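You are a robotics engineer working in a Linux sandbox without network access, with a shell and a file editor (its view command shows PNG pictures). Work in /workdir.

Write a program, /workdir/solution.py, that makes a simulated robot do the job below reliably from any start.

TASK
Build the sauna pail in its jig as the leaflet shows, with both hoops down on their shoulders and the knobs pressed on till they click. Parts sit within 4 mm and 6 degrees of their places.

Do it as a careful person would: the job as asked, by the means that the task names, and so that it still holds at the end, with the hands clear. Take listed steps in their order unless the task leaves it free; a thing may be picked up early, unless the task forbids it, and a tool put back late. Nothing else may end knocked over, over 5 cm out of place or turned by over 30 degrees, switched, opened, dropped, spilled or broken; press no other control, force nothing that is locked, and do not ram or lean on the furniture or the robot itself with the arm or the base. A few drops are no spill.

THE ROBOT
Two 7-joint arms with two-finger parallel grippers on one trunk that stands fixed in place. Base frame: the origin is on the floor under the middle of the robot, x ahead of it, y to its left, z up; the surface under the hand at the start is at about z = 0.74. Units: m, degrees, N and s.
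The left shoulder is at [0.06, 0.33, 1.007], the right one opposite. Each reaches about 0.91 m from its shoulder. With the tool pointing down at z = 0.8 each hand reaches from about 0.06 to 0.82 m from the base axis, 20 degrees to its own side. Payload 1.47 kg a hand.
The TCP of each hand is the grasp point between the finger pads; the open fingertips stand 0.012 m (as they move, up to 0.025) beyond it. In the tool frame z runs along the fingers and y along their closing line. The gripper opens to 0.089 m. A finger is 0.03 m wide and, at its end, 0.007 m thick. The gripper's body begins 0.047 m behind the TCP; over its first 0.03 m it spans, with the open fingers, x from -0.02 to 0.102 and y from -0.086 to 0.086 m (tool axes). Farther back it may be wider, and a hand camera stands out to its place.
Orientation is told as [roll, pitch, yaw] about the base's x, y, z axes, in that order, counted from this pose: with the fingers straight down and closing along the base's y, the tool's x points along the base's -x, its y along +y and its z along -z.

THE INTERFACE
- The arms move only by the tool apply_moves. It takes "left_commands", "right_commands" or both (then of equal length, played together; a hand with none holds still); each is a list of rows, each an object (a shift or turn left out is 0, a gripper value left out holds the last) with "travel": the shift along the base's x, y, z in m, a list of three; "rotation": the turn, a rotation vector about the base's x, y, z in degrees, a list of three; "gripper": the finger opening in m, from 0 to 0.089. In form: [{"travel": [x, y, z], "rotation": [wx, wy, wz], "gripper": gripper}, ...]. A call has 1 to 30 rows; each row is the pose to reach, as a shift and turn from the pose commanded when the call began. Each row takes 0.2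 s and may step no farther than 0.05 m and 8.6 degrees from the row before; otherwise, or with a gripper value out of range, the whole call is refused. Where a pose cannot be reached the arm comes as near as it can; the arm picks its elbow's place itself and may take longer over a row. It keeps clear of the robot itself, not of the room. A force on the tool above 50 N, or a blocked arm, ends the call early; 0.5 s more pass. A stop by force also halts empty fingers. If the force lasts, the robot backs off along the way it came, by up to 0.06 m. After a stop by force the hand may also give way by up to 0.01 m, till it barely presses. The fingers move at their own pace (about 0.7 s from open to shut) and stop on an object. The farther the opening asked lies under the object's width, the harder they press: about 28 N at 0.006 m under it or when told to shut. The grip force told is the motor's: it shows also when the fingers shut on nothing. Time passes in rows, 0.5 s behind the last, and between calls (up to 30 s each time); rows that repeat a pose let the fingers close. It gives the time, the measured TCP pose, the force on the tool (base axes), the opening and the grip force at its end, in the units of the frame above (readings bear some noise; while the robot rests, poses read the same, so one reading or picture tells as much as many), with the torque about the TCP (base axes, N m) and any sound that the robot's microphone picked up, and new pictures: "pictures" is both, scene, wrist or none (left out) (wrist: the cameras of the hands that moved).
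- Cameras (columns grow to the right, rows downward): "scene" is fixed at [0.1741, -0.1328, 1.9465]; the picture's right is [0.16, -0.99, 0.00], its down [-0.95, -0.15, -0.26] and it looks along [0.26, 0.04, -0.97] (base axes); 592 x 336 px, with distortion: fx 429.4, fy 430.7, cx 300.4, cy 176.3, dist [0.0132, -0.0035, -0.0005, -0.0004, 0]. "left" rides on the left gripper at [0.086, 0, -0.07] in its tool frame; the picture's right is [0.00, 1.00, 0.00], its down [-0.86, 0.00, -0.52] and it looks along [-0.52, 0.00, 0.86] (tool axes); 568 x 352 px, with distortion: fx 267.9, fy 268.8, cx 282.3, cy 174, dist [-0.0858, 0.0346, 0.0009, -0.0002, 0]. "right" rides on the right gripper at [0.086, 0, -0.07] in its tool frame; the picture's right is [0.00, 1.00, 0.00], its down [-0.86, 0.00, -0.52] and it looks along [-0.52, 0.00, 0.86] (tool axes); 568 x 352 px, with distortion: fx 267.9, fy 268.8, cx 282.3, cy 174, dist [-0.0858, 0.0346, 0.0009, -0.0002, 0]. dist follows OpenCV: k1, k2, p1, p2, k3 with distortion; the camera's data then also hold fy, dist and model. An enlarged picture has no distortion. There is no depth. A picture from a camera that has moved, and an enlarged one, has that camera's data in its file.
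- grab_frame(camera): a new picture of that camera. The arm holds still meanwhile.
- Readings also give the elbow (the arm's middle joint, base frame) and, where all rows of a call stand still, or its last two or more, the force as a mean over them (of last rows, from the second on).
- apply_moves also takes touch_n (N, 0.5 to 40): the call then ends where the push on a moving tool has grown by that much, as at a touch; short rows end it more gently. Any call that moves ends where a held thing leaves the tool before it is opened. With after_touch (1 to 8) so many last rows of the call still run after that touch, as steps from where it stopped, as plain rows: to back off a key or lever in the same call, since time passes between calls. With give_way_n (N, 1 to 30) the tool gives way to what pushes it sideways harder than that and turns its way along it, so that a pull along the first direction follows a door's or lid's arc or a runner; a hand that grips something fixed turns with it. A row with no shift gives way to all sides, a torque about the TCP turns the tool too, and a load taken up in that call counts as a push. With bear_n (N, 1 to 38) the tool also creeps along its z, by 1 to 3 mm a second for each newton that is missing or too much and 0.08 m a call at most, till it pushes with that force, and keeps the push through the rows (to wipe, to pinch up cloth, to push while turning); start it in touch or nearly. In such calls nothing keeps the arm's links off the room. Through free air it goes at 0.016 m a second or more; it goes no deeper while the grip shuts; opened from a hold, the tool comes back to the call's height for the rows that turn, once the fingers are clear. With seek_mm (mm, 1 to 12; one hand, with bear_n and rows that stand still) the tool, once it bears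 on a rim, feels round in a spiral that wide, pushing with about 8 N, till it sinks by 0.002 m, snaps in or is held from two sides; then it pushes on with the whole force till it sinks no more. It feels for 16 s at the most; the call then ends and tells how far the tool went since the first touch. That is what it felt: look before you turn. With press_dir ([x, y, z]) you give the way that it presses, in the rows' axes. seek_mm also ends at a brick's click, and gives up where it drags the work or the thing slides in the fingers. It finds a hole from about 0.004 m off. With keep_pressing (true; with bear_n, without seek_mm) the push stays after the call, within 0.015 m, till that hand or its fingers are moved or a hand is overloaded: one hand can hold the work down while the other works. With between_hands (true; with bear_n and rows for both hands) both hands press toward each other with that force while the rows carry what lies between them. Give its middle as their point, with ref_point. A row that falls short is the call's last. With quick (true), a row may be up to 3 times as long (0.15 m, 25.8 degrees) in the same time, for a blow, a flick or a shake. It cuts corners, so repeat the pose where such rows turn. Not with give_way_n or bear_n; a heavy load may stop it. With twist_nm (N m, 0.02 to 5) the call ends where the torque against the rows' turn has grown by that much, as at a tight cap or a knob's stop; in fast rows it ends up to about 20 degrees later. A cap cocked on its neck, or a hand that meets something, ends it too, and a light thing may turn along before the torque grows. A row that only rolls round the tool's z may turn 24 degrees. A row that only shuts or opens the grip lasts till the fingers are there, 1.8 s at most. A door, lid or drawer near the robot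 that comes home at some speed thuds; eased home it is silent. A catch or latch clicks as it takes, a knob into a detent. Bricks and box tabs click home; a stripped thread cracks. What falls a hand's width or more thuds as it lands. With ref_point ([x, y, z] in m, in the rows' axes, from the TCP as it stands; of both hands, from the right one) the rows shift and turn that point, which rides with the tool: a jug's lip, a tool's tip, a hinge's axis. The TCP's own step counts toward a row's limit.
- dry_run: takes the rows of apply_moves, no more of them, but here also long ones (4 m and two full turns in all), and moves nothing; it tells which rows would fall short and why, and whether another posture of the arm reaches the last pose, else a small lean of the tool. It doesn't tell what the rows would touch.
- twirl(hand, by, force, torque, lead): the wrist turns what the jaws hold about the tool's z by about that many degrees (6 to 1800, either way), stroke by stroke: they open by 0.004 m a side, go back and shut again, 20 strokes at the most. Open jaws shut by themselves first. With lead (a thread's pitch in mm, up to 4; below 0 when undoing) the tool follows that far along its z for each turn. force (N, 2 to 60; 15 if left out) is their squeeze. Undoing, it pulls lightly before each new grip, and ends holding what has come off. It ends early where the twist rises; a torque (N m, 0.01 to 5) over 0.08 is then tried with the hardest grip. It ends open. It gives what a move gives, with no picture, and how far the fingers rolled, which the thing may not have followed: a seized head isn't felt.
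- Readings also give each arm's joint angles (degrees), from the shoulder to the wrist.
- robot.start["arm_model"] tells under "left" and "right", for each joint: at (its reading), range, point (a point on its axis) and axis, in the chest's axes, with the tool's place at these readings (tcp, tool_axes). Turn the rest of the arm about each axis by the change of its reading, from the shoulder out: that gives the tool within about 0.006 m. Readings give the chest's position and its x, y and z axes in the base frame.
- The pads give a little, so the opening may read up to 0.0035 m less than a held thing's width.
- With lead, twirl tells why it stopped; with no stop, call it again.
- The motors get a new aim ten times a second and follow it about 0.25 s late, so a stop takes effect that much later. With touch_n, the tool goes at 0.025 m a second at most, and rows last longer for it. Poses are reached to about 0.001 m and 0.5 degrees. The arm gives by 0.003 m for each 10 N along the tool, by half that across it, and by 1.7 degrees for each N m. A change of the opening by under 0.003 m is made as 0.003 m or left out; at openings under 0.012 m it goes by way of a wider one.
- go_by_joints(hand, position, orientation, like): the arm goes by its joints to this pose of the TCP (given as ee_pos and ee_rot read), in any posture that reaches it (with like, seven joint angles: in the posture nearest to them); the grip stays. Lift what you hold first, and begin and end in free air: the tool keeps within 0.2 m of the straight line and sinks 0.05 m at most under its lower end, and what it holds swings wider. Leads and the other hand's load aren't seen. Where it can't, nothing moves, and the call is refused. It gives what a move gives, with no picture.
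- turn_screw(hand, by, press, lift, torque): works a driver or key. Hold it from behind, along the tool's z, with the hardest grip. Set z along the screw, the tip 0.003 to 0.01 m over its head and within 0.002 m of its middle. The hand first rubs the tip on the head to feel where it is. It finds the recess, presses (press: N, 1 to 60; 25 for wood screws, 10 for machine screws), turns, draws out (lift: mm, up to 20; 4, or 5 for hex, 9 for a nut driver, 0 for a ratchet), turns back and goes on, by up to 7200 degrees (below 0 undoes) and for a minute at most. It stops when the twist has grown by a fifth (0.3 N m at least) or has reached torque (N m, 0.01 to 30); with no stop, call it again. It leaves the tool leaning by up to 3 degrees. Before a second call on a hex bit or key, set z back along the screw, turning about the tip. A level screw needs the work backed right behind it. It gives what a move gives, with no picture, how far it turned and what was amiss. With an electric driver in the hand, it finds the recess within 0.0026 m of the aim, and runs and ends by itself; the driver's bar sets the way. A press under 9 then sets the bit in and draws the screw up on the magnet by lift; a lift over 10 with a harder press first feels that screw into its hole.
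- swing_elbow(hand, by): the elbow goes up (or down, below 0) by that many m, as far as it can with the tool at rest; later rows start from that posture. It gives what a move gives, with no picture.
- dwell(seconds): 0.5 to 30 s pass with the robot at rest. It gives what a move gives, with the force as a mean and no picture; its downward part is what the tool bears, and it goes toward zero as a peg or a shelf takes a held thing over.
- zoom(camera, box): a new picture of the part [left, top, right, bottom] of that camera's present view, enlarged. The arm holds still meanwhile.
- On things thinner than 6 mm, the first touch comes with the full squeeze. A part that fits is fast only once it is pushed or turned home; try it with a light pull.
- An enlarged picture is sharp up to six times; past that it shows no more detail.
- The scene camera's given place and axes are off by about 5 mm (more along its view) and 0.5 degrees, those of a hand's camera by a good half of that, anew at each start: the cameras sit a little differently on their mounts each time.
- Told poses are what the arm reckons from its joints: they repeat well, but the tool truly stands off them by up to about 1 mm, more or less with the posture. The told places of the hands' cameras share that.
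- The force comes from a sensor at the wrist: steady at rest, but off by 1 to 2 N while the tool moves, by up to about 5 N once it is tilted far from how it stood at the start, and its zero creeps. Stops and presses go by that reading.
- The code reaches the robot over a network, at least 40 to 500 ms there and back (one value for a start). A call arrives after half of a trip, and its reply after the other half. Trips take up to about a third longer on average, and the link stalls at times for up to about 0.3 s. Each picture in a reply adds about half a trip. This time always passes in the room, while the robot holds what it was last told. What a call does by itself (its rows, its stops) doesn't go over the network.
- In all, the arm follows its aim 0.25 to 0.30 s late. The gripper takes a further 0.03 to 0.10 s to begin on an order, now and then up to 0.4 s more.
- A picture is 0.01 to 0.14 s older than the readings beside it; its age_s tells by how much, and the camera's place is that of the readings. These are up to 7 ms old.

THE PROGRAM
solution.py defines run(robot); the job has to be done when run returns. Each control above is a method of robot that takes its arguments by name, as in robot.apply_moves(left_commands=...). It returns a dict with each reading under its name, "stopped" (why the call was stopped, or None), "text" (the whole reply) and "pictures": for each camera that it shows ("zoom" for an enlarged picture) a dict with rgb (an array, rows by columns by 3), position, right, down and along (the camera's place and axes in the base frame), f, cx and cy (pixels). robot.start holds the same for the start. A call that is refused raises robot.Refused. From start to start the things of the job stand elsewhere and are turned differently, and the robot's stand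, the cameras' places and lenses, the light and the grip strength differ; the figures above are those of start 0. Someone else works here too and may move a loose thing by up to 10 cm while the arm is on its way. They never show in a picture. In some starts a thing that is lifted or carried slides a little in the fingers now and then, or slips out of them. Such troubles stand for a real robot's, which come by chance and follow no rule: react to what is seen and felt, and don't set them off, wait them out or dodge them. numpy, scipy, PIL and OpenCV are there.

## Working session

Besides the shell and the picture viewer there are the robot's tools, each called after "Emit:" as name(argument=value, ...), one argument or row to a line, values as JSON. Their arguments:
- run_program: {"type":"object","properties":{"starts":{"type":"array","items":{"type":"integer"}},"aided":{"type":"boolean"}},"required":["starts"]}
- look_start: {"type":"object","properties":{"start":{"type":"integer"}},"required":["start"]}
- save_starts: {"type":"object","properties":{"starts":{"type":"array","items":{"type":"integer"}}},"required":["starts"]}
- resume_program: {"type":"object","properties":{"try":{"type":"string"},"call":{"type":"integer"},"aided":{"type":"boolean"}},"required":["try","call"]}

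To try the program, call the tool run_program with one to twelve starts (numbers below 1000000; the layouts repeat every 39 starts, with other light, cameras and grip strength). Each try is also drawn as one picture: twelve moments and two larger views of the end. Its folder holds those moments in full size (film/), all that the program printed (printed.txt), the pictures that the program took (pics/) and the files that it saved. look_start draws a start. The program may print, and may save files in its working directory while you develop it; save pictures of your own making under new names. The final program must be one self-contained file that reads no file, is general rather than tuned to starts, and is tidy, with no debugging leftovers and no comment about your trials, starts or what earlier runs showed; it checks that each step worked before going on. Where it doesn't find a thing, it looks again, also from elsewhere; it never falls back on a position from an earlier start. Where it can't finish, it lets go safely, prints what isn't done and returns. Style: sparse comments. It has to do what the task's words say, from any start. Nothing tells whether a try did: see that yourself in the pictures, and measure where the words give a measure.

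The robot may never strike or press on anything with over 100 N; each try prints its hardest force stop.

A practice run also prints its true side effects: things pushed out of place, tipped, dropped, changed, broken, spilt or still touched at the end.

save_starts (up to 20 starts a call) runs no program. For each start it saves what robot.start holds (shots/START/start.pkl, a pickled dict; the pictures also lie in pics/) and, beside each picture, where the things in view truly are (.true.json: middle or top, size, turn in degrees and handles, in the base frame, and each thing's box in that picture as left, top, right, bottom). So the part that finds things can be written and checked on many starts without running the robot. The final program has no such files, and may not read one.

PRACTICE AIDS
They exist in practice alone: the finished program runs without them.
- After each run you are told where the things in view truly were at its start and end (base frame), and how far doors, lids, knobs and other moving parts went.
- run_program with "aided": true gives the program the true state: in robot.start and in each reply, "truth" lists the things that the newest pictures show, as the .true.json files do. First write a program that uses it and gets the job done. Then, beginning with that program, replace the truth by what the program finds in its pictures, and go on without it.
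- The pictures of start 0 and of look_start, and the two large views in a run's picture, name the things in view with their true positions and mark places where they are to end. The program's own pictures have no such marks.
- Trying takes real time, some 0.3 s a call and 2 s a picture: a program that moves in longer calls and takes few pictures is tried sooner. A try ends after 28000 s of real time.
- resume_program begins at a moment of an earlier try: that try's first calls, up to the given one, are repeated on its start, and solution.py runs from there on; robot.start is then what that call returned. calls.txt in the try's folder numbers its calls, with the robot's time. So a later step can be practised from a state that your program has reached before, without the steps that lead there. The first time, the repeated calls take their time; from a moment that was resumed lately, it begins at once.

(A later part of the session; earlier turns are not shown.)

```bash
cd /workdir && cat src/g_plan.py
```

```text
# ---------------------------------------------------------------- planning

CEILING = TABLE + 0.26      # above this, nothing on the table is in the way
STAND_OFF = pose(-0.05 * UP)
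ELBOW_ROOM = 0.13
BRINK = 0.17                # what falls nearer than this to the table's edge may go over it
TOPPLING = [pose(R=ry(-lean)) for lean in (20, 40, 60, 75)]       # a stave falls inward if it falls


class Grasp:
    """A tool pose in a part's frame. Only a final grasp will do for fitting the part."""

    def __init__(self, tip, direction, closing, width, cost=0.0, final=False):
        self.width, self.cost, self.final, self.by_edges = width * MM, cost, final, abs(closing[1]) > 0.5
        self.opening = self.width + 0.014 * bool(width)
        R = np.array([np.cross(closing, direction), closing, direction]).T
        self.T = pose(np.array(tip) * MM - fingertip(self.width) * R[:, 2], R)

    def clears(self, solid):
        return gripper(self.opening).distance(put(inv(self.T), solid.skin)).min() > 0.003

    def holds(self, opening):
        return max(self.width - 0.004, 0.001) < opening < self.width + 0.004


def stave_grasps(kind):
    lean, centre, width = ry(-LEAN), (2.6, 0, 113.5), 11.6
    sections = [(72, -2.0, 12.3, 35.6), (106, -3.0, 8.5, 33.9), (48, -1.3, 13.7, 36.2), (16, -0.4, 16.6, 37.6)]
    if kind == 'tall':
        lean, centre, width = np.eye(3), (PEG_X, 0, 162), 9.0
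        sections.append((150, -3.3, 5.2, 24.6))
    for side, angle in itertools.product((1, -1), (0, 5, -5, 10, -10, 20, -20, 32, -32, 45, -45, 60, -60, 80, -80)):
        direction = lean @ rx(angle) @ -UP
        tip = centre + 11.5 * direction - [0, 9 * np.sin(np.radians(angle)), 0]
        yield Grasp(tip, direction, side * lean[:, 0], width, abs(angle) / 25, abs(angle) < 40)
    for z, inner, outer, width in sections:
        cost = 2 + abs(z - 72) / 30
        for side, way, angle in itertools.product((1, -1), (1, -1), (42, 54, 70, 90, 115)):
            direction = ry(-LEAN) @ rx(way * angle) @ -UP
            tip = [(inner + outer) / 2, 0, z] + 3 * direction
            yield Grasp(tip, direction, side * ry(-LEAN)[:, 0], outer - inner, cost + 0.5)
        for side, way, angle in itertools.product((1, -1), (1, -1), (15, 30, 42, 54, 70, 90, 110, 130)):
            direction = ry(way * angle) @ -UP
            corner = 15.5 * abs(direction[2])
            x = inner + 1.6 + corner if way > 0 else outer + 0.7 - corner
            x = x if angle > 20 else outer - 2
            slide = (outer - 2 - x) / np.tan(np.radians(way * angle)) if 20 < angle else 0
            if angle > 20 or z > 100:
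                yield Grasp((x, 0, z - slide), direction, (0, side, 0), width, cost)


def part_grasps(kind):
    if kind in STAVES:
        yield from stave_grasps(kind)
    elif kind in HOOPS:
        for side in (1, -1):
            yield Grasp((HOOP_RADIUS[kind] - 0.7, 0, 7), -UP, (side, 0, 0), 3.6, 0, True)
    else:
        slides = {0: 0, 20: 0.7, -20: 0.7, 55: 2, -55: 2} if kind == 'bar' else {0: 0, 8: 1.5, -8: 1.5}
        for (x, cost), angle in itertools.product(slides.items(), (0, 12, -12, 25, -25)):
            tip = x, 0, 2.5 + 14 * abs(np.sin(np.radians(angle)))
            yield Grasp(tip, ry(angle) @ -UP, (0, 1, 0), 22, cost + abs(angle) / 10, cost < 2)
    if kind == 'bar':
        for x, side in itertools.product((0, 40, -40), (1, -1)):
            yield Grasp((x, 2, BAR_HEIGHT / 2), (0, -1, 0), side * UP, BAR_HEIGHT, 3 + abs(x) / 40)
    if kind == 'knob':
        for way, angle in itertools.product((1, -1), (45, 57, 123, 135)):
            yield Grasp((0, 0, 7.5), ry(way * angle) @ -UP, (0, 1, 0), 22, 4)


def hoop_presses(kind):
    """The shut fingers on a hoop's edge, leaning away from the staves."""
    for side, lean in itertools.product((1, -1), (15, 25)):
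        edge = [HOOP_RADIUS[kind] - 2.3, 0, HOOP_HEIGHT + 1]
        yield Grasp(edge + ry(lean) @ [15.5, 0, 0], ry(lean) @ -UP, (0, side, 0), 0)


def touches(thing, along):
    """The shut fingers on the middle of a lying part's top."""
    skin, middle = thing.skin(), thing.middle[:2]
    top = [*middle, skin[np.linalg.norm(skin[:, :2] - middle, axis=1) < 0.008, 2].max()]
    corners = np.array(oblong(-15.5, 15.5, -7, 7, 0)) * MM
    for yaw, roll, pitch in itertools.product((0, 90, 180, 270), (0, 15, -15, 28, -28), (0, 25, -25)):
        R = rz(heading(along)) @ turn([roll, pitch, 0]) @ rz(yaw) @ DOWN
        tips = corners @ R.T
        tip = top - tips[tips[:, 2] < tips[:, 2].min() + MM].mean(0)
        R = thing.T[:3, :3].T @ R
        yield Grasp(put(inv(thing.T), tip) / MM, R[:, 2], R[:, 1], 0, (abs(roll) + abs(pitch)) / 20)


GRASPS = {kind: [grasp for grasp in part_grasps(kind) if grasp.clears(SOLIDS[kind])] for kind in KIT}
PRESSES = {kind: list(hoop_presses(kind)) for kind in HOOPS}
PRESSES['knob'] = [Grasp((0, 0, KNOB_HEIGHT + 8), ry(lean) @ -UP, (0, 1, 0), 0, abs(lean) / 3) for lean in (0, 10, -10)]


def stances(kind, upright):
    """Ways to leave a part on the table: its turn and height when it is let go, and its turn at rest."""
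    if kind in STAVES:
        return [(ry(-1.3), 0, np.eye(3))] if upright else [(R, 0, R) for R in LYING]
    if kind == 'knob':
        return [(R, height, R) for R in [np.eye(3) if upright else ry(-90)] for height in (0, 0.006)]
    return [(np.eye(3), 0, np.eye(3))] + [(rx(47), 0, np.eye(3))] * (kind == 'bar')


def alike(kind, T):
    """The poses in which a part looks the same, or into which the shutting fingers roll a stave that lies on edge."""
    if kind in STAVES and abs(T[2, 1]) > 0.9:
        return [T, flipped(Thing(kind, T), rz(-np.degrees(np.arctan(T[2, 0] / T[2, 1])))).T]
    if kind == 'knob' and 45 < tilt(T) < 135:
        T = pose(T[:3, 3], frame_about(T[:3, 2]))
    return [T @ pose(R=rz(yaw)) for yaw in range(0, 360, {'short': 360, 'tall': 360, 'bar': 180}.get(kind, 20))]


class Obstacles:
    """Points on the things around, each with the gap that should be kept from it and the overlap that it bears."""

    def __init__(self, scene, things):
        self.table, rows = scene.table, [np.zeros((0, 5))]
        for thing in things:
            if thing in scene.built:
                want, give = (0.002, 0.002) if thing.kind == 'short' else (0.004, 0.0012)
            elif thing.kind == 'leaflet':
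                want, give = 0.02, -0.002
            elif thing.kind in STAVES and tilt(thing.T) < 60:
                want, give = 0.009, -0.001
            else:
                want, give = 0.003, 0.0
            points = thing.skin()
            rows.append(np.c_[points, np.tile([want, give], (len(points), 1))])
        rows = np.concatenate(rows)
        self.rows = rows[np.argsort(rows[:, 2])]

    def room(self, solid, poses, berth=0.0):
        """One where the solid is well clear in all these poses, zero or less where it comes within the berth."""
        room = 1.0
        for T in poses:
            corners = put(T, solid.corners)
            low, high = corners.min(0) - 0.015, corners.max(0) + 0.015
            rows = self.rows[np.searchsorted(self.rows[:, 2], low[2]):]
            rows = rows[(rows[:, 0] > low[0]) & (rows[:, 0] < high[0]) & (rows[:, 1] > low[1]) & (rows[:, 1] < high[1])]
            if len(rows):
                room = min(room, ((solid.distance(put(inv(T), rows[:, :3])) - berth + rows[:, 4]) / rows[:, 3]).min())
        return room

    def clear_of_arm(self, arm, q):
        _, joints, _ = arm.forward(q)
        points = np.r_[spread(joints[0, 3], joints[0, 4], 0.03), spread(joints[0, 4], joints[0, 6], 0.03)]
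        rows = self.rows[np.searchsorted(self.rows[:, 2], points[:, 2].min() - 0.075):, :3]
        return points[:, 2].min() > self.table + 0.09 and (cKDTree(points).query(rows)[0] >= 0.075).all()


class Visit:
    """A hand at a part: the ways from there to free air, with and without the part, and the postures at their ends."""

    def __init__(self, hand, grasp, spot, q, cost):
        self.hand, self.grasp, self.spot, self.q, self.cost = hand, grasp, spot, q, cost
        self.tool, self.opening, self.rest = spot @ grasp.T, grasp.opening, spot
        self.empty = self.loaded = None
        self.checked = False


class Planner:
    """Finds grasps and stops on the way for the scene as it is now."""

    def __init__(self, arms, scene, shun=None):
        self.arms, self.scene, self.shun = arms, scene, shun
        self.visited, self.obstacles, self.cleared = {}, {}, {}

    def around(self, thing, loose_only=False):
        if (thing, loose_only) not in self.obstacles:
            others = [t for t in self.scene.things if t is not thing and not (loose_only and t not in self.scene.loose)]
            self.obstacles[thing, loose_only] = Obstacles(self.scene, others)
        return self.obstacles[thing, loose_only]

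    def apart(self, hand, T):
        """By how much the gripper keeps clear of the trunk and both arms' columns."""
        corners = put(T, gripper(0.05).corners)
        trunk = np.maximum(corners[:, 0] - 0.1, np.abs(corners[:, 1]) - 0.33).min()
        return min(trunk, *(flat_distance(corners, arm.point[0]).min() - (0.125 if name == hand else 0.19)
                            for name, arm in self.arms.items()))

    def lane(self, hand, corners, q, outline):
        """The way on from these tool poses, straight up until the outline clears the ceiling; and the posture there."""
        arm, T = self.arms[hand], corners[-1]
        points = put(T, outline)
        pivot, gate, rise = points[points[:, 2] < points[:, 2].min() + 0.005].mean(0), T, 0.0
        for _ in range(2):
            rise += max(CEILING - put(gate, outline)[:, 2].min(), 0)
            gate = arm.eased(shifted(T, rise * UP), pivot + rise * UP)
        tops = (shifted(T, height * UP) for height in np.linspace(rise, 0, 27))
        way = corners + [next((top for top in tops if arm.stretch(top) < REACH), T), gate]
        postures, ok = arm.inverse(np.array(way), q)
        smooth = np.abs(postures - q)[:, 4].max() < 60 and (postures[:, 5] * np.sign(q[5])).min() > 8
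        if ok.all() and smooth and arm.slack(postures).min() > 7 and min(self.apart(hand, T) for T in way) > -0.005:
            return way, postures[-1]

    def visits(self, hand, thing, spot, grasps):
        """For each grasp that the hand can take on the part at this spot, its visits."""
        known = self.visited.setdefault((hand, thing, spot.tobytes()), {})
        new = [grasp for grasp in grasps if grasp not in known]
        known.update({grasp: [] for grasp in new})
        floor = self.scene.table - (0.003 if spot is thing.T else 0.001)
        options = [(grasp, T) for T in alike(thing.kind, spot) for grasp in new
                   if (T @ grasp.T)[2, 2] < -0.42 and lowest(T @ grasp.T, gripper(grasp.width)) > floor]
        if options:
            arm, obstacles = self.arms[hand], self.around(thing)
            tools = np.array([T @ grasp.T for grasp, T in options])
            for (grasp, T), tool, q, ok in zip(options, tools, *arm.postures(tools)):
                if ok and arm.slack(q) > 9 and abs(q[5]) > 12 and q[3] > 35 and self.apart(hand, tool) > 0:
                    room = min(obstacles.room(gripper(opening), [tool]) for opening in (grasp.opening, grasp.width))
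                    if room > 0:
                        strain = max(0, 55 - q[3]) / 15 + max(0, 20 - arm.slack(q)) / 10 + 2 * (1 + tool[2, 2])
                        strain += max(0, 1 - self.apart(hand, tool) / 0.05)
                        misses = (gap(tool, blocked) for blocked in self.scene.blocked)
                        strain += sum(6 * np.exp(-angle / 12) for distance, angle in misses if distance < 0.03)
                        known[grasp].append(Visit(hand, grasp, T, q, 6 * (1 - room) ** 2 + strain))
        return {grasp: known[grasp] for grasp in grasps if known[grasp]}

    def passable(self, visit, thing):
        """Works out a visit's lanes, and what their narrowness adds to its cost."""
        if not visit.checked:
            visit.checked = True
            room = self.empty_room(visit, thing)
            if room > 0 and visit.grasp.width:
                room = min(room, self.loaded_room(visit, thing))
            visit.cost += 3 * (1 - room) ** 2 if room > 0 else np.inf
        return visit.cost < np.inf

    def empty_room(self, visit, thing):
        arm, obstacles, tool = self.arms[visit.hand], self.around(thing), visit.tool
        hand = gripper(visit.grasp.opening)
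        lane = self.lane(visit.hand, [tool, arm.eased(tool @ STAND_OFF)], visit.q, hand.corners)
        room = obstacles.room(hand, polyline(lane[0], 0.012, 9)) if lane and obstacles.clear_of_arm(arm, visit.q) else 0
        if room > 0:
            visit.empty, way = lane, polyline(lane[0][:2], 0.012, 9)
            for opening in visit.grasp.opening + np.array([0.008, 0.016]):
                if obstacles.room(gripper(opening), way) >= 1 and lowest(tool, gripper(opening)) > self.scene.table:
                    visit.opening = opening
        return room

    def loaded_room(self, visit, thing):
        obstacles, loose = self.around(thing), self.around(thing, loose_only=True)
        tool, hand, held = visit.tool, gripper(visit.grasp.width), inv(visit.grasp.T)
        corners = [tool, self.arms[visit.hand].eased(shifted(tool, 0.03 * UP))]
        visit.loaded = self.lane(visit.hand, corners, visit.q, np.r_[hand.corners, put(held, thing.solid.corners)])
        if not visit.loaded:
            return 0
        way, lifted = polyline(visit.loaded[0], 0.012, 9)[1:], polyline(visit.loaded[0][1:], 0.025, 9)
        touching = max(0, 0.4 - loose.room(thing.solid, [visit.spot]))
        return min(obstacles.room(hand, way), obstacles.room(thing.solid, [T @ held for T in lifted]) + 1,
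                   loose.room(thing.solid, [T @ held for T in way]) + touching)

    def way_up(self, visit, thing):
        """The way to free air with a part. From the table's edge it first goes inward, as low as there is room for."""
        scene, obstacles, arm = self.scene, self.around(thing), self.arms[visit.hand]
        hand, held = gripper(visit.grasp.width), inv(visit.grasp.T)
        shifts = np.reshape([grid((-0.18, 0.19), (-0.21, 0.22), z, 0.03) for z in (0.05, 0.075, 0.11, 0.15)], (-1, 3))
        spots, jig = thing.middle + shifts, scene.jig[:3, 3]
        gain = np.minimum(scene.inset(spots), BRINK) - scene.inset(thing.middle)
        gain -= 0.3 * shifts[:, 2] + 0.1 * flat_distance(spots, thing.middle)
        gain[(flat_distance(spots, jig) < 0.14) | (flat_distance(spots - shifts / 2, jig) < 0.11)] = 0
        standing = cKDTree(obstacles.rows[obstacles.rows[:, 2] > scene.table + 0.06, :2])
        worth = gain + 0.3 * np.minimum(standing.query(spots[:, :2])[0], 0.12)

        def clear(way):
            return all(obstacles.room(solid, [T @ offset], min(0.004 * k, 0.015)) > 0
                       for k, T in enumerate(polyline(way, 0.012, 9))
                       for solid, offset in ((thing.solid, held), (hand, np.eye(4))))

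        for shift in (shifts[k] for k in np.argsort(-worth) if gain[k] > 0.015):
            corners = [shifted(visit.tool, shift * UP), shifted(visit.tool, shift)]
            if max(map(arm.stretch, corners)) < REACH and clear(corners):
                lane = self.lane(visit.hand, corners, visit.q, np.r_[hand.corners, put(held, thing.solid.corners)])
                postures = arm.inverse(np.array(polyline(corners, 0.04, 9)), visit.q)[0]
                if lane and clear(lane[0]) and all(obstacles.clear_of_arm(arm, q) for q in postures):
                    return lane[0]
        return visit.loaded[0][2:]

    def reachable(self, thing, spot, grasps):
        return any(self.passable(visit, thing) for hand in HANDS
                   for visits in self.visits(hand, thing, spot, grasps).values() for visit in visits)

    def transfer(self, thing, start, spot, grasps):
        """The best way to take a part from one pose to another in one of these grasps: cost, pick and place."""
        options = []
        for hand in HANDS:
            picks = self.visits(hand, thing, start, grasps)
            hopeful = [grasp for grasp in picks if min(visit.cost for visit in picks[grasp]) < np.inf]
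            for grasp, places in self.visits(hand, thing, spot, hopeful).items():
                options += [(grasp.cost + a.cost + b.cost, a, b) for a in picks[grasp] for b in places]
        best = None
        for cost, a, b in sorted(options, key=lambda option: option[0]):
            if cost == np.inf or best and cost > best[0] - 0.3:
                break
            if self.passable(b, thing) and self.passable(a, thing):
                cost = a.grasp.cost + a.cost + b.cost
                best = (cost, a, b) if not best or cost < best[0] else best
        return best

    def clearings(self, thing, upright):
        """Free places on the table, first those that both hands reach well: poses to let go in, and poses at rest."""
        if (thing, upright) in self.cleared:
            return self.cleared[thing, upright]
        scene, solid, spots = self.scene, thing.solid, self.cleared.setdefault((thing, upright), [])
        points = put(scene.jig, grid((-0.2, 0.25), (-0.62, 0.63), 0.0, 0.02).reshape(-1, 3))
        free = cKDTree(self.around(thing).rows[:, :2]).query(points[:, :2], distance_upper_bound=0.2)[0]
        free = np.minimum(free, scene.inset(points) - 0.05) * (flat_distance(points, scene.jig[:3, 3]) > 0.12)
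        reach = np.array([flat_distance(points, arm.point[0]) for arm in self.arms.values()])
        worth = np.minimum(free, solid.radius + 0.04) - 0.2 * np.maximum(reach.max(0) - 0.58, 0)
        worth[(free < 0.035) | (reach.min(0) < 0.27) | self.shunned(thing, points)] = -1

        def on_table(point, R):
            T = pose(point - R @ solid.middle, R)
            return shifted(T, (scene.table - lowest(T, solid)) * UP)

        while worth.max() > -1 and len(spots) < 100 * len(stances(thing.kind, upright)):
            point = points[worth.argmax()]
            worth[np.linalg.norm(points - point, axis=1) < 0.07] = -1
            for (R, height, resting), yaw in itertools.product(stances(thing.kind, upright), range(0, 360, 45)):
                T, rest = shifted(on_table(point, rz(yaw) @ R), height * UP), on_table(point, rz(yaw) @ resting)
                poses = [T, rest] + [rest @ fall for fall in TOPPLING if upright and thing.kind in STAVES]
                if not (yaw and upright and thing.kind in (*HOOPS, 'knob')) \
                        and scene.inset(put(poses[-1], solid.corners)).min() > 0.01 \
                        and self.around(thing).room(solid, poses) >= 1:
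                    spots.append((T, rest))
        return spots

    def props(self, thing):
        """Places to stand a stave where the jig's rim or a rack keeps it from tipping over."""
        walls = [(self.scene.jig, k * PITCH, RIM_RADIUS, 0) for k in range(14) if thing.kind == 'tall']
        walls += [(rack.T, yaw, RACK_SIDE, y) for rack in self.scene.fixtures if rack.kind == 'rack'
                  for yaw in (90, -90) for y in (-116, 23, 116)]
        spots = [T @ pose(R=rz(yaw)) @ pose(np.array([x + 2.3, y, 0]) * MM) for T, yaw, x, y in walls]
        return [(T, T) for T in spots if not self.shunned(thing, T[:3, 3])
                and self.around(thing).room(thing.solid, [T]) > 0.3
                and self.around(thing, loose_only=True).room(thing.solid, [T]) >= 1]

    def shunned(self, thing, points):
        return bool(self.shun) and cKDTree(self.shun.skin()).query(points)[0] < ELBOW_ROOM + thing.solid.radius

    def route(self, thing, start, goals, stops):
        """The first transfer of a way to one of the goals with this many stops.

        The last stop is upright. A stave that is let go by its edges may tip over there, so it is better off at a prop.
        """
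        grasps = GRASPS[thing.kind]
        if stops == 0:
            ways = [self.transfer(thing, start, goal, [grasp for grasp in grasps if grasp.final]) for goal in goals]
            return min(filter(None, ways), key=lambda way: way[0], default=None) if goals else (0,)
        if not self.reachable(thing, start, grasps):
            return None
        tippy = thing.kind in STAVES and stops == 1
        props = self.props(thing) if tippy else []
        best, tried = None, 0
        for k, (spot, rest) in enumerate(props + self.clearings(thing, stops == 1)):
            way = self.transfer(thing, start, spot, grasps)
            cost = way and way[0] + (0.5 if k < len(props) else 4 * (tippy and way[1].grasp.by_edges))
            if way and (not best or cost < best[0]):
                onward = self.route(thing, rest, goals, stops - 1)
                if onward and (not best or cost + onward[0] < best[0]):
                    best, way[2].rest = (cost + onward[0], *way[1:]), rest
            tried += bool(best) and k >= len(props)
            if tried > 24 / stops:
                break
        return best

    def choose(self, things, goals):
        """Of these parts the one that is easiest to bring nearer to a goal: cost, stops, part, pick and place.

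        Those that could be knocked off the table go early.
        """
        finals = [grasp for thing in things[:1] for grasp in GRASPS[thing.kind] if grasp.final]
        if goals and not any(self.reachable(thing, goal, finals) for goal in goals for thing in things[:2]):
            return None
        options = []
        for stops in range(0 if goals else 1, 3):
            for thing in things:
                way = self.route(thing, thing.T, goals, stops)
                if way:
                    doubt, brink = max(0, 0.3 - thing.quality), max(0, 0.12 - self.scene.inset(thing.middle))
                    options.append((way[0] + 5 * stops + 10 * doubt - 15 * brink, stops, thing, *way[1:]))
                if stops and options and min(option[0] for option in options) < 5 * stops + 5:
                    break
            if options and min(option[0] for option in options) < 5 * stops + 9:
                break
        return min(options, key=lambda option: option[0], default=None)

    def movable(self, thing, start):
        return any(self.route(thing, start, [], stops) for stops in (1, 2))

    def in_the_way(self, thing, goals):
        """The loose parts without which this one could be taken, or at least slid."""
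        def among(things):
            return Planner(self.arms, self.scene.variant(things))

        others = [other for other in self.scene.loose if other is not thing]
        others.sort(key=lambda other: -np.linalg.norm(other.middle - thing.middle))
        for free in (lambda kept: among(kept).choose([thing], goals), lambda kept: among(kept).drag(thing)):
            kept = [thing]
            if free(kept):
                for other in others:
                    kept += [other] if free(kept + [other]) else []
                return [other for other in others if other not in kept]
        return []

    def drag(self, thing):
        """How to slide a lying part to where it can be picked up: the visit, and the tool's way along the table."""
        along = thing.T[:3, 0 if thing.kind == 'bar' else 2]
        obstacles, loose = self.around(thing), self.around(thing, loose_only=True)
        buried = loose.room(thing.solid, [shifted(thing.T, 0.01 * UP)]) < -1
        if thing.kind not in (*STAVES, 'bar') or abs(along[2]) > 0.5 or buried or self.movable(thing, thing.T):
            return None
        grasps, along, options = list(touches(thing, along)), unit(along * [1, 1, 0]), []
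        shifts = itertools.product(np.arange(-4, 5) * 0.035, (0, 0.016, -0.016, 0.035, -0.035, 0.06, -0.06))
        for a, b in sorted(shifts, key=lambda shift: np.hypot(*shift))[1:]:
            steps = [0, a * along, a * along + b * np.cross(UP, along)]
            way = polyline([shifted(thing.T, step) for step in steps], 0.01, 9)
            if self.scene.inset(put(way[-1], thing.solid.middle)) < 0.035 \
                    or obstacles.room(thing.solid, way) < min(obstacles.room(thing.solid, way[:1]), 0) - 1 \
                    or loose.room(thing.solid, way) < min(loose.room(thing.solid, way[:1]), 0.5) - 0.1:
                continue
            slide = self.transfer(thing, thing.T, way[-1], grasps)
            if slide and gap(slide[1].tool, slide[2].tool)[1] < 1:
                tools = [shifted(slide[1].tool, step) for step in steps]
                lift = self.transfer(thing, way[-1], way[-1], GRASPS[thing.kind])
                if lift and obstacles.room(gripper(0), polyline(tools, 0.01, 9)) > 0.3:
                    options.append((slide[0] + lift[0] + 20 * np.hypot(a, b), way[-1], slide[1], tools))
        for _, end, visit, tools in sorted(options, key=lambda option: option[0])[:6]:
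            if self.movable(thing, end):
                return visit, tools
```

```bash
cd /workdir && cat src/j_job.py
```

```text
# ---------------------------------------------------------------- building the pail

SLOTS = (0, 7, 13, 8, 12, 9, 11, 10, 1, 6, 2, 5, 3, 4)
HOLE = (APOTHEM + PEG_X) * MM
HOVER, OVER_BASE = 0.145, 0.025      # heights of a stave's foot above the groove's floor
SEARCH = np.r_[[[0, 0, 0]], circle(1.5, 0, 6), circle(3, 0, 10)] * MM


class Builder(Handler):

    def places(self):
        """Each part's kind and pose in the finished pail, in the leaflet's order."""
        def over(height, x=0.0):
            return self.scene.jig @ pose(R=rz(90)) @ pose([x, 0, (GROOVE_FLOOR + height) * MM])
        return [('short' if k % 7 else 'tall', self.scene.slot(k)) for k in SLOTS] + \
               [(kind, over(SHOULDER[kind])) for kind in HOOPS] + [('bar', over(NECK_TOP))] + \
               [('knob', over(NECK_TOP + BAR_HEIGHT, x)) for x in (HOLE, -HOLE)]

    def built_at(self, kind, T):
        return next((t for t in self.scene.built if t.kind == kind and gap(t.T, T)[0] < 0.015), None)

    def done(self, kind, T):
        thing = self.built_at(kind, T)
        return bool(thing and thing.seated)

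    def staves(self):
        return [thing for thing in self.scene.built if thing.kind in STAVES]

    def confirm(self, thing, visit):
        """Counts a part that was just let go as built, and checks that it stands where it should."""
        scene = self.scene
        scene.built.append(thing)
        self.rig.rest()
        view = self.rig.picture(visit.hand)
        seen = Thing(thing.kind, thing.T)
        view.stage(scene.things[:scene.things.index(thing)] + scene.loose + [seen])
        quality = refine([seen], [view], (1, 1, 1, 1.5, 2, 1), (3, 2, 1), thing.T)
        print('  placed', round(quality, 2), ((inv(thing.T) @ seen.T)[:3, 3] / MM).round(1), rotvec((inv(thing.T) @ seen.T)[:3, :3]).round(1))  # DEV
        self.note('placed', view)  # DEV
        self.leave(visit)
        if quality < 0.12 or not fits(seen, thing.T, 4):
            raise Mishap(f'a {NAMES[thing.kind]} does not seem to be in its place')

    def examine(self):
        """Looks at the pail from three sides and measures each part in it."""
        rig, scene = self.rig, self.scene
        self.mark('examine')  # DEV
        centre, views = scene.jig[:3, 3], []
        hand = min(HANDS, key=lambda hand: hand in self.parked)
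        self.rise(hand)
        rig.grip(hand, 0.089)
        for angle in (180, 60, -60, 120, -120):
            if len(views) < 3 and self.look(hand, centre + rz(angle * SIDE[hand]) @ [0.2, 0, 0.39], centre + 0.11 * UP):
                views.append(rig.picture(hand, centre + np.r_[circle(101, 25), circle(75, 190)] * MM))
        if len(views) < 2:
            raise Mishap('the pail could not be looked at')
        count = len(scene.built)
        scene.measure_built(views)
        for view in views:  # DEV
            self.note('examine', view)  # DEV
        print('examined', [(t.kind[0], round(t.quality, 2), round(t.cover, 2), (put(inv(T) @ t.T, t.solid.middle * [1, 1, 2]) / MM - t.solid.middle * [1, 1, 2] / MM).round(1).tolist()) for k, T in self.places() for t in [self.built_at(k, T)] if t])  # DEV
        if len(scene.built) < count:
            raise Mishap('a part of the pail is not in its place')

    def visit_to(self, thing, spot, grasps, cost=lambda visit: 0):
        """The best visit of an empty hand to a part of the pail."""
        planner = Planner(self.rig.arm, self.scene)
        visits = [v for hand in HANDS for found in planner.visits(hand, thing, spot, grasps).values() for v in found]
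        for visit in sorted(visits, key=lambda v: v.cost + v.grasp.cost + cost(v) + 0.5 * (v.hand in self.parked)):
            planner.passable(visit, thing)
            if visit.empty:
                return visit
        raise Mishap(f'a {NAMES[thing.kind]} in the pail is out of reach')

    def backdrop(self, visit, T):
        """A pose near T in which the camera sees the held stave's foot against bare felt."""
        scene, solid = self.scene, self.held.solid
        obstacles = Obstacles(scene, scene.things)

        def room(poses):
            tools = map(self.tool_for, poses)
            return min(obstacles.room(solid, poses), obstacles.room(gripper(visit.grasp.width), tools))

        def clutter(part):
            eye = put(self.tool_for(part), MOUNT[:3, 3])
            foot = grid((-0.004, 0.022), (0.006, 0.031), 0.0, 0.006).reshape(-1, 3)
            rays = put(part, foot * [1, np.sign(put(inv(part), eye)[1]), 1]) - eye
            ground = eye + rays * (scene.table - eye[2]) / rays[:, 2:]
            hidden = [thing.solid.hides(put(inv(thing.T), eye), put(inv(thing.T), ground)) for thing in scene.things]
            lean = gap(self.tool_for(part) @ self.held.T, part)[1]
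            return np.any(hidden + [scene.inset(ground) < 0], 0).mean() + 2 * gap(part, T)[0] + lean / 100

        shifts = itertools.product((0.025, 0.035, 0.045, 0.06, 0.08, 0.11, 0.14), (0, 0.02, -0.02, 0.045, -0.045), [0])
        parts = sorted((T @ pose(shift) for shift in shifts), key=clutter)
        return next((part for part in parts if room(polyline([T, part], 0.008, 9)) >= room([T]) - 0.01), T)

    def into_groove(self, hand, goal):
        """Tells whether the held stave went down.

        The loose base tips under a foot, so a stave that misses the groove feels its way in from the jig's rim.
        """
        def sink(x, height):
            self.rig.arrive(hand, self.tool_for(goal @ pose([x, 0, height])), step=0.002)
            return self.lower(hand, goal @ pose([x, 0, -0.004])) - 0.004

        if sink(0.001 if self.held.kind == 'tall' else 0, OVER_BASE) < 0.005:
            return True
        self.rig.go(hand, self.tool_for(goal @ pose(OVER_BASE * UP)), step=0.003)
        rim = sink(0.007, OVER_BASE)
        return rim < 0.005 or any(sink(x * MM, rim + 0.0012) < rim - 0.012 for x in np.arange(5.5, -6, -1.5))

    def fit_stave(self, kind, place):
        """The stave comes down clear of its neighbours and moves in between them just over the base."""
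        rig = self.rig
        sides = [side for side in (1, -1) for thing in self.staves()
                 if 0.02 < side * put(inv(place), thing.T[:3, 3])[1] < 0.04 and gap(place, thing.T)[0] < 0.04]
        visit = self.fetch(kind, [place])
        hand, aside = visit.hand, np.array([0.008 * bool(sides), -0.0015 * sum(sides), 0])
        self.enter(visit, visit.loaded)
        outside = self.backdrop(visit, place @ pose(aside + HOVER * UP))
        rig.go(hand, self.tool_for(shifted(outside, 0.09 * UP)))
        for wide in aside, 1.5 * aside, 2 * aside:
            rig.go(hand, self.tool_for(outside), step=0.015)
            goal = self.sight(self.inspect(hand, put(place, circle(45, 20) * MM)), self.scene.fixtures[:2], place)
            rig.arrive(hand, self.tool_for(goal @ pose(wide + HOVER * UP)), step=0.015)
            if self.lower(hand, goal @ pose(wide + OVER_BASE * UP), step=0.005) < 0.003:
                rig.move(hand, self.tool_for(goal @ pose(OVER_BASE * UP)), step=0.002, touch_n=2.5)
                if put(inv(goal), self.part_pose(hand)[:3, 3])[0] < 0.003 and self.into_groove(hand, goal):
                    return self.confirm(self.release(visit, place), visit)
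                rig.go(hand, self.tool_for(goal @ pose(wide + OVER_BASE * UP)), step=0.004)
            rig.go(hand, self.tool_for(goal @ pose(wide + HOVER * UP)), step=0.01)
        raise Mishap('a stave would not go in')

    def leaning(self, limit):
        """The staves whose tops stand out by more than this, after those that lean well in."""
        def out(stave):
            return put(inv(self.scene.slot_of(stave)) @ stave.T, min(2 * stave.solid.middle[2], NECK_TOP * MM) * UP)[0]
        return sorted((stave for stave in self.staves() if not -0.004 < out(stave) < limit), key=out)

    def stand_up(self, stave):
        """The fingers go round a leaning stave's top, draw it to where it belongs and shut on it there."""
        print('straighten', stave.kind)  # DEV
        T, top = self.scene.slot_of(stave), min(2 * stave.solid.middle[2], NECK_TOP * MM) * UP
        obstacles = Obstacles(self.scene, [thing for thing in self.scene.things if thing is not stave])

        def cost(visit):
            way = polyline([visit.tool, T @ visit.grasp.T, T @ visit.grasp.T @ STAND_OFF], 0.01, 9)
            return 10 * (1 - obstacles.room(gripper(visit.grasp.opening), way)) ** 2

        spot = shifted(T, 0.95 * (put(stave.T, top) - put(T, top)))
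        visit = self.visit_to(stave, spot, [grasp for grasp in GRASPS[stave.kind] if grasp.final], cost)
        visit.opening = visit.grasp.opening
        self.approach(visit)
        self.close_on(visit, visit.tool, T @ pose(R=ry(-0.3)) @ visit.grasp.T)
        self.withdraw(visit.hand, visit.opening)
        self.leave(visit)
        stave.T = T

    def straighten(self):
        """Stands up the staves that lean so far that a hoop would catch on them. What lies against them goes first."""
        for _ in range(4):
            self.examine()
            leaning, across = self.leaning(0.0016), self.scene.across_jig()
            if not leaning:
                return
            if not across or self.move_on(across, []) is False:
                for stave in leaning:
                    self.stand_up(stave)

    def set_hoop(self, kind, place):
        """The fingers don't fit between hoop and staves, so the hoop is let go at their top and slides down."""
        rig, scene = self.rig, self.scene
        self.straighten()
        visit = self.fetch(kind, [scene.jig @ pose([0, 0, 0.131])])
        hand, height = visit.hand, 0.095
        self.carry(visit, height)
        for y in np.array([0, 0, 2, -2, 3.5, -3.5]) * MM:
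            goal = self.sight(self.inspect(hand), self.staves(), visit.spot)
            rig.arrive(hand, self.tool_for(shifted(goal, [0, y, height])))
            self.lower(hand, shifted(goal, [0, y, 0]), step=0.004)
            self.inspect(hand)
            if tilt(self.part_pose(hand)) < 3 and self.part_pose(hand)[2, 3] < goal[2, 3] + 0.003:
                rig.arrive(hand, self.tool_for(goal))
                self.mark('drop')  # DEV
                scene.built.append(self.release(visit, place))
                self.leave(visit)
                return scene.built[-1]
            rig.go(hand, shifted(rig.tool(hand), (goal[2, 3] + height - self.part_pose(hand)[2, 3]) * UP), step=0.01)
        raise Mishap(f'the {NAMES[kind]} would not go over the staves')

    def fit_hoop(self, kind, place):
        hoop = next((thing for thing in self.scene.built if thing.kind == kind), None) or self.set_hoop(kind, place)
        for off in (0, 0, 100, -100, 0):
            self.examine()
            hoop.seated = fits(hoop, place)
            if hoop.seated:
                return
            self.press_hoop(hoop, place, off)
        raise Mishap(f'the {NAMES[kind]} would not go down')

    def press_hoop(self, hoop, place, off):
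        """Pushes a hoop down with the shut fingers, this many degrees round from its highest point."""
        rig = self.rig
        toward = heading(-hoop.T[:, 2]) + off
        visit = self.visit_to(hoop, hoop.T, PRESSES[hoop.kind], lambda v: abs(wrap(heading(v.spot[:, 0]) - toward)) / 8)
        print('press', hoop.kind, round(toward), round(heading(visit.spot[:, 0])))  # DEV
        self.approach(visit)
        rig.grip(visit.hand, 0)
        rig.go(visit.hand, visit.tool @ pose(-0.01 * UP), step=0.01)
        seated = pose(place[:3, 3], rz(heading(visit.spot[:, 0]))) @ visit.grasp.T
        rig.move(visit.hand, visit.tool, shifted(seated, -0.005 * UP), step=0.002, touch_n=15)
        print('  pressed to', (rig.tool(visit.hand)[:3, 3] - seated[:3, 3]).round(4) / MM)  # DEV
        rig.go(visit.hand, *visit.empty[0][1:])
        hoop.T = place

    def find_pegs(self, visit, height):
        """The tops of both pegs, seen past the held bar from either side of it; the one under the camera first."""
        rig, hand, views = self.rig, visit.hand, []
        talls = sorted((t for t in self.staves() if t.kind == 'tall'), key=lambda t: -t.middle @ rig.tool(hand)[:3, 0])
        for y in (0.058, -0.058):
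            rig.move(hand, self.tool_for(visit.spot @ pose([0, y, height])))
            views.append(self.inspect(hand, put(visit.spot, box(-80, 80, -14, 14, -25, 25)).reshape(-1, 3) * MM))
        pegs = []
        for tall in talls:
            others = [thing for thing in self.scene.things if thing is not tall]
            necks = [Thing('neck', tall.T @ pose(R=R)) for R in (np.eye(3), rx(1), rx(-1), ry(1), ry(-1))]
            for neck in necks:
                for view in views:
                    view.stage(others + [neck, Thing('bar', view.tool @ self.held.T)])
                neck.quality = refine([neck], views, (0, 0, 0.5, 1.5, 1.5, 1), (2.5, 1.5, 1, 0.6), tall.T, most=200)
            neck = max(necks, key=lambda neck: neck.quality)
            pegs.append(put(neck.T, np.array([PEG_X, 0, TALL_HEIGHT]) * MM))
            print('  peg', round(neck.quality, 2), (put(inv(visit.spot), pegs[-1]) / MM).round(1))  # DEV
        return pegs

    def fit_bar(self, kind, place):
        """One hole goes on its peg first, and draws that peg along while the other hole is brought over the other."""
        rig = self.rig
        visit = self.fetch(kind, [place])
        hand, height = visit.hand, 0.045
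        self.carry(visit, height)
        first, second = self.find_pegs(visit, height)
        way = np.sign((first - second) @ visit.spot[:3, 0])

        def across(a, b):
            x = unit(a - b) * way
            y = unit(np.cross(UP, x))
            return pose(a - way * HOLE * x, np.array([x, y, np.cross(x, y)]).T)

        rig.go(hand, self.tool_for(across(first + 0.015 * UP, second + 0.015 * UP)))
        self.inspect(hand)
        for offset in SEARCH:
            rig.arrive(hand, self.tool_for(across(first + offset + 0.003 * UP, second + 0.012 * UP)), step=0.004)
            down = across(first + offset - 0.005 * UP, second + 0.004 * UP)
            if self.lower(hand, down, touch=2.5, step=0.001) < 0.002:
                break
        else:
            raise Mishap('the handle bar would not go on the first peg')
        for offset in SEARCH:
            drawn = second + offset + 2 * HOLE * unit(first - second - offset)
            rig.arrive(hand, self.tool_for(across(drawn - 0.006 * UP, second + offset + 0.003 * UP)), step=0.002)
            down = across(drawn - 0.012 * UP, second + offset - 0.005 * UP)
            if self.lower(hand, down, touch=3, step=0.001) < 0.002:
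                break
        else:
            raise Mishap('the handle bar would not go on the second peg')
        self.lower(hand, shifted(visit.spot, -0.004 * UP), touch=8)
        self.confirm(self.release(visit, visit.spot), visit)

    def set_knob(self, place):
        """Leaves a knob loose on its peg."""
        rig = self.rig
        visit = self.fetch('knob', [place])
        hand, height = visit.hand, 0.035
        self.carry(visit, height)
        holders = [t for t in self.scene.built if t.kind == 'bar' or t.kind == 'tall' and gap(t.T, place)[0] < 0.2]
        for attempt, offset in enumerate(SEARCH):
            if attempt % 7 == 0:
                rig.go(hand, self.tool_for(shifted(visit.spot, height * UP)), step=0.005)
                goal = self.sight(self.inspect(hand, put(place, circle(30, -10) * MM)), holders, visit.spot)
            rig.arrive(hand, self.tool_for(shifted(goal, offset + 0.014 * UP)), step=0.005)
            if self.lower(hand, shifted(goal, offset - 0.002 * UP), touch=3, step=0.001) < 0.008:
                self.confirm(self.release(visit, goal), visit)
                return self.scene.built[-1]
        raise Mishap('a knob would not go on its peg')

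    def fit_knob(self, kind, place):
        """The knob would slide in the grip, so the shut fingers press on its top."""
        rig, clicks = self.rig, self.rig.clicks
        knob = self.built_at(kind, place) or self.set_knob(place)
        if rig.clicks == clicks:
            self.mark('press')  # DEV
            visit = self.visit_to(knob, levelled(knob.T), PRESSES[kind])
            view = self.approach(visit)[-1].stage(self.scene.things)
            marks = [thing for thing in self.scene.built if thing.kind == 'bar' or thing is knob]
            tool = self.sight(view, marks, visit.spot) @ visit.grasp.T
            rig.grip(visit.hand, 0)
            rig.arrive(visit.hand, tool, step=0.01)
            rig.press(visit.hand, shifted(tool, -0.014 * UP), 39)
            rig.move(visit.hand, *visit.empty[0][1:])
        knob.seated = rig.clicks > clicks
        if not knob.seated:
            raise Mishap('a knob did not click')

    def take_stock(self, attempt):
        scene = self.scene
        self.mark('stock')  # DEV
        if not scene.fixtures:
            self.park('left')
            self.find_jig()
        self.survey((0, 20, -20)[attempt % 3])
        if scene.missing():
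            print('missing', scene.missing())  # DEV
            self.survey((-25, -20, 0)[attempt % 3], more=True)
        for kind, place in self.places():
            for thing in [t for t in scene.loose if t.kind == kind]:
                if scene.encircles(thing) if kind in HOOPS else fits(thing, place):
                    scene.loose.remove(thing)
                    scene.built.append(thing)
        print('stock', len(scene.built), 'built; missing', scene.missing(), [(t.kind, t.middle.round(3).tolist(), round(tilt(t.T)), round(t.quality, 2), round(t.cover, 2)) for t in scene.loose if tilt(t.T) > 1])  # DEV

    def undone(self):
        """The parts that are not in the pail yet, or are off their places."""
        if not self.scene.fixtures:
            return self.scene.missing()
        return [kind for kind, T in self.places() if not self.done(kind, T) or not fits(self.built_at(kind, T), T, 4)]

    def build(self):
        steps = {'short': self.fit_stave, 'tall': self.fit_stave, 'wide': self.fit_hoop, 'narrow': self.fit_hoop,
                 'bar': self.fit_bar, 'knob': self.fit_knob}
        best, stuck = 0, 0
        for attempt in range(25):
            try:
                self.let_go()
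                self.take_stock(attempt)
                if self.leaning(0.004):
                    self.straighten()
                for kind, place in self.places():
                    if not self.done(kind, place):
                        steps[kind](kind, place)
                return self.examine()
            except (Mishap, ValueError) as mishap:      # the latter from a fit that is left with nothing to go on
                print(f'Looking again: {mishap}.')
            best, stuck = max(best, len(self.scene.built)), 0 if len(self.scene.built) > best else stuck + 1
            if stuck > 4:
                return

    def finish(self):
        self.let_go()
        for hand in HANDS:
            with contextlib.suppress(Mishap):
                self.park(hand)
        undone = [NAMES[kind] for kind in self.undone()]
        print('Not in place: ' + ', '.join(undone) + '.' if undone else 'The pail is built.')


def run(robot):
    builder = Builder(robot)
    try:
        builder.build()
    finally:
        builder.finish()
```

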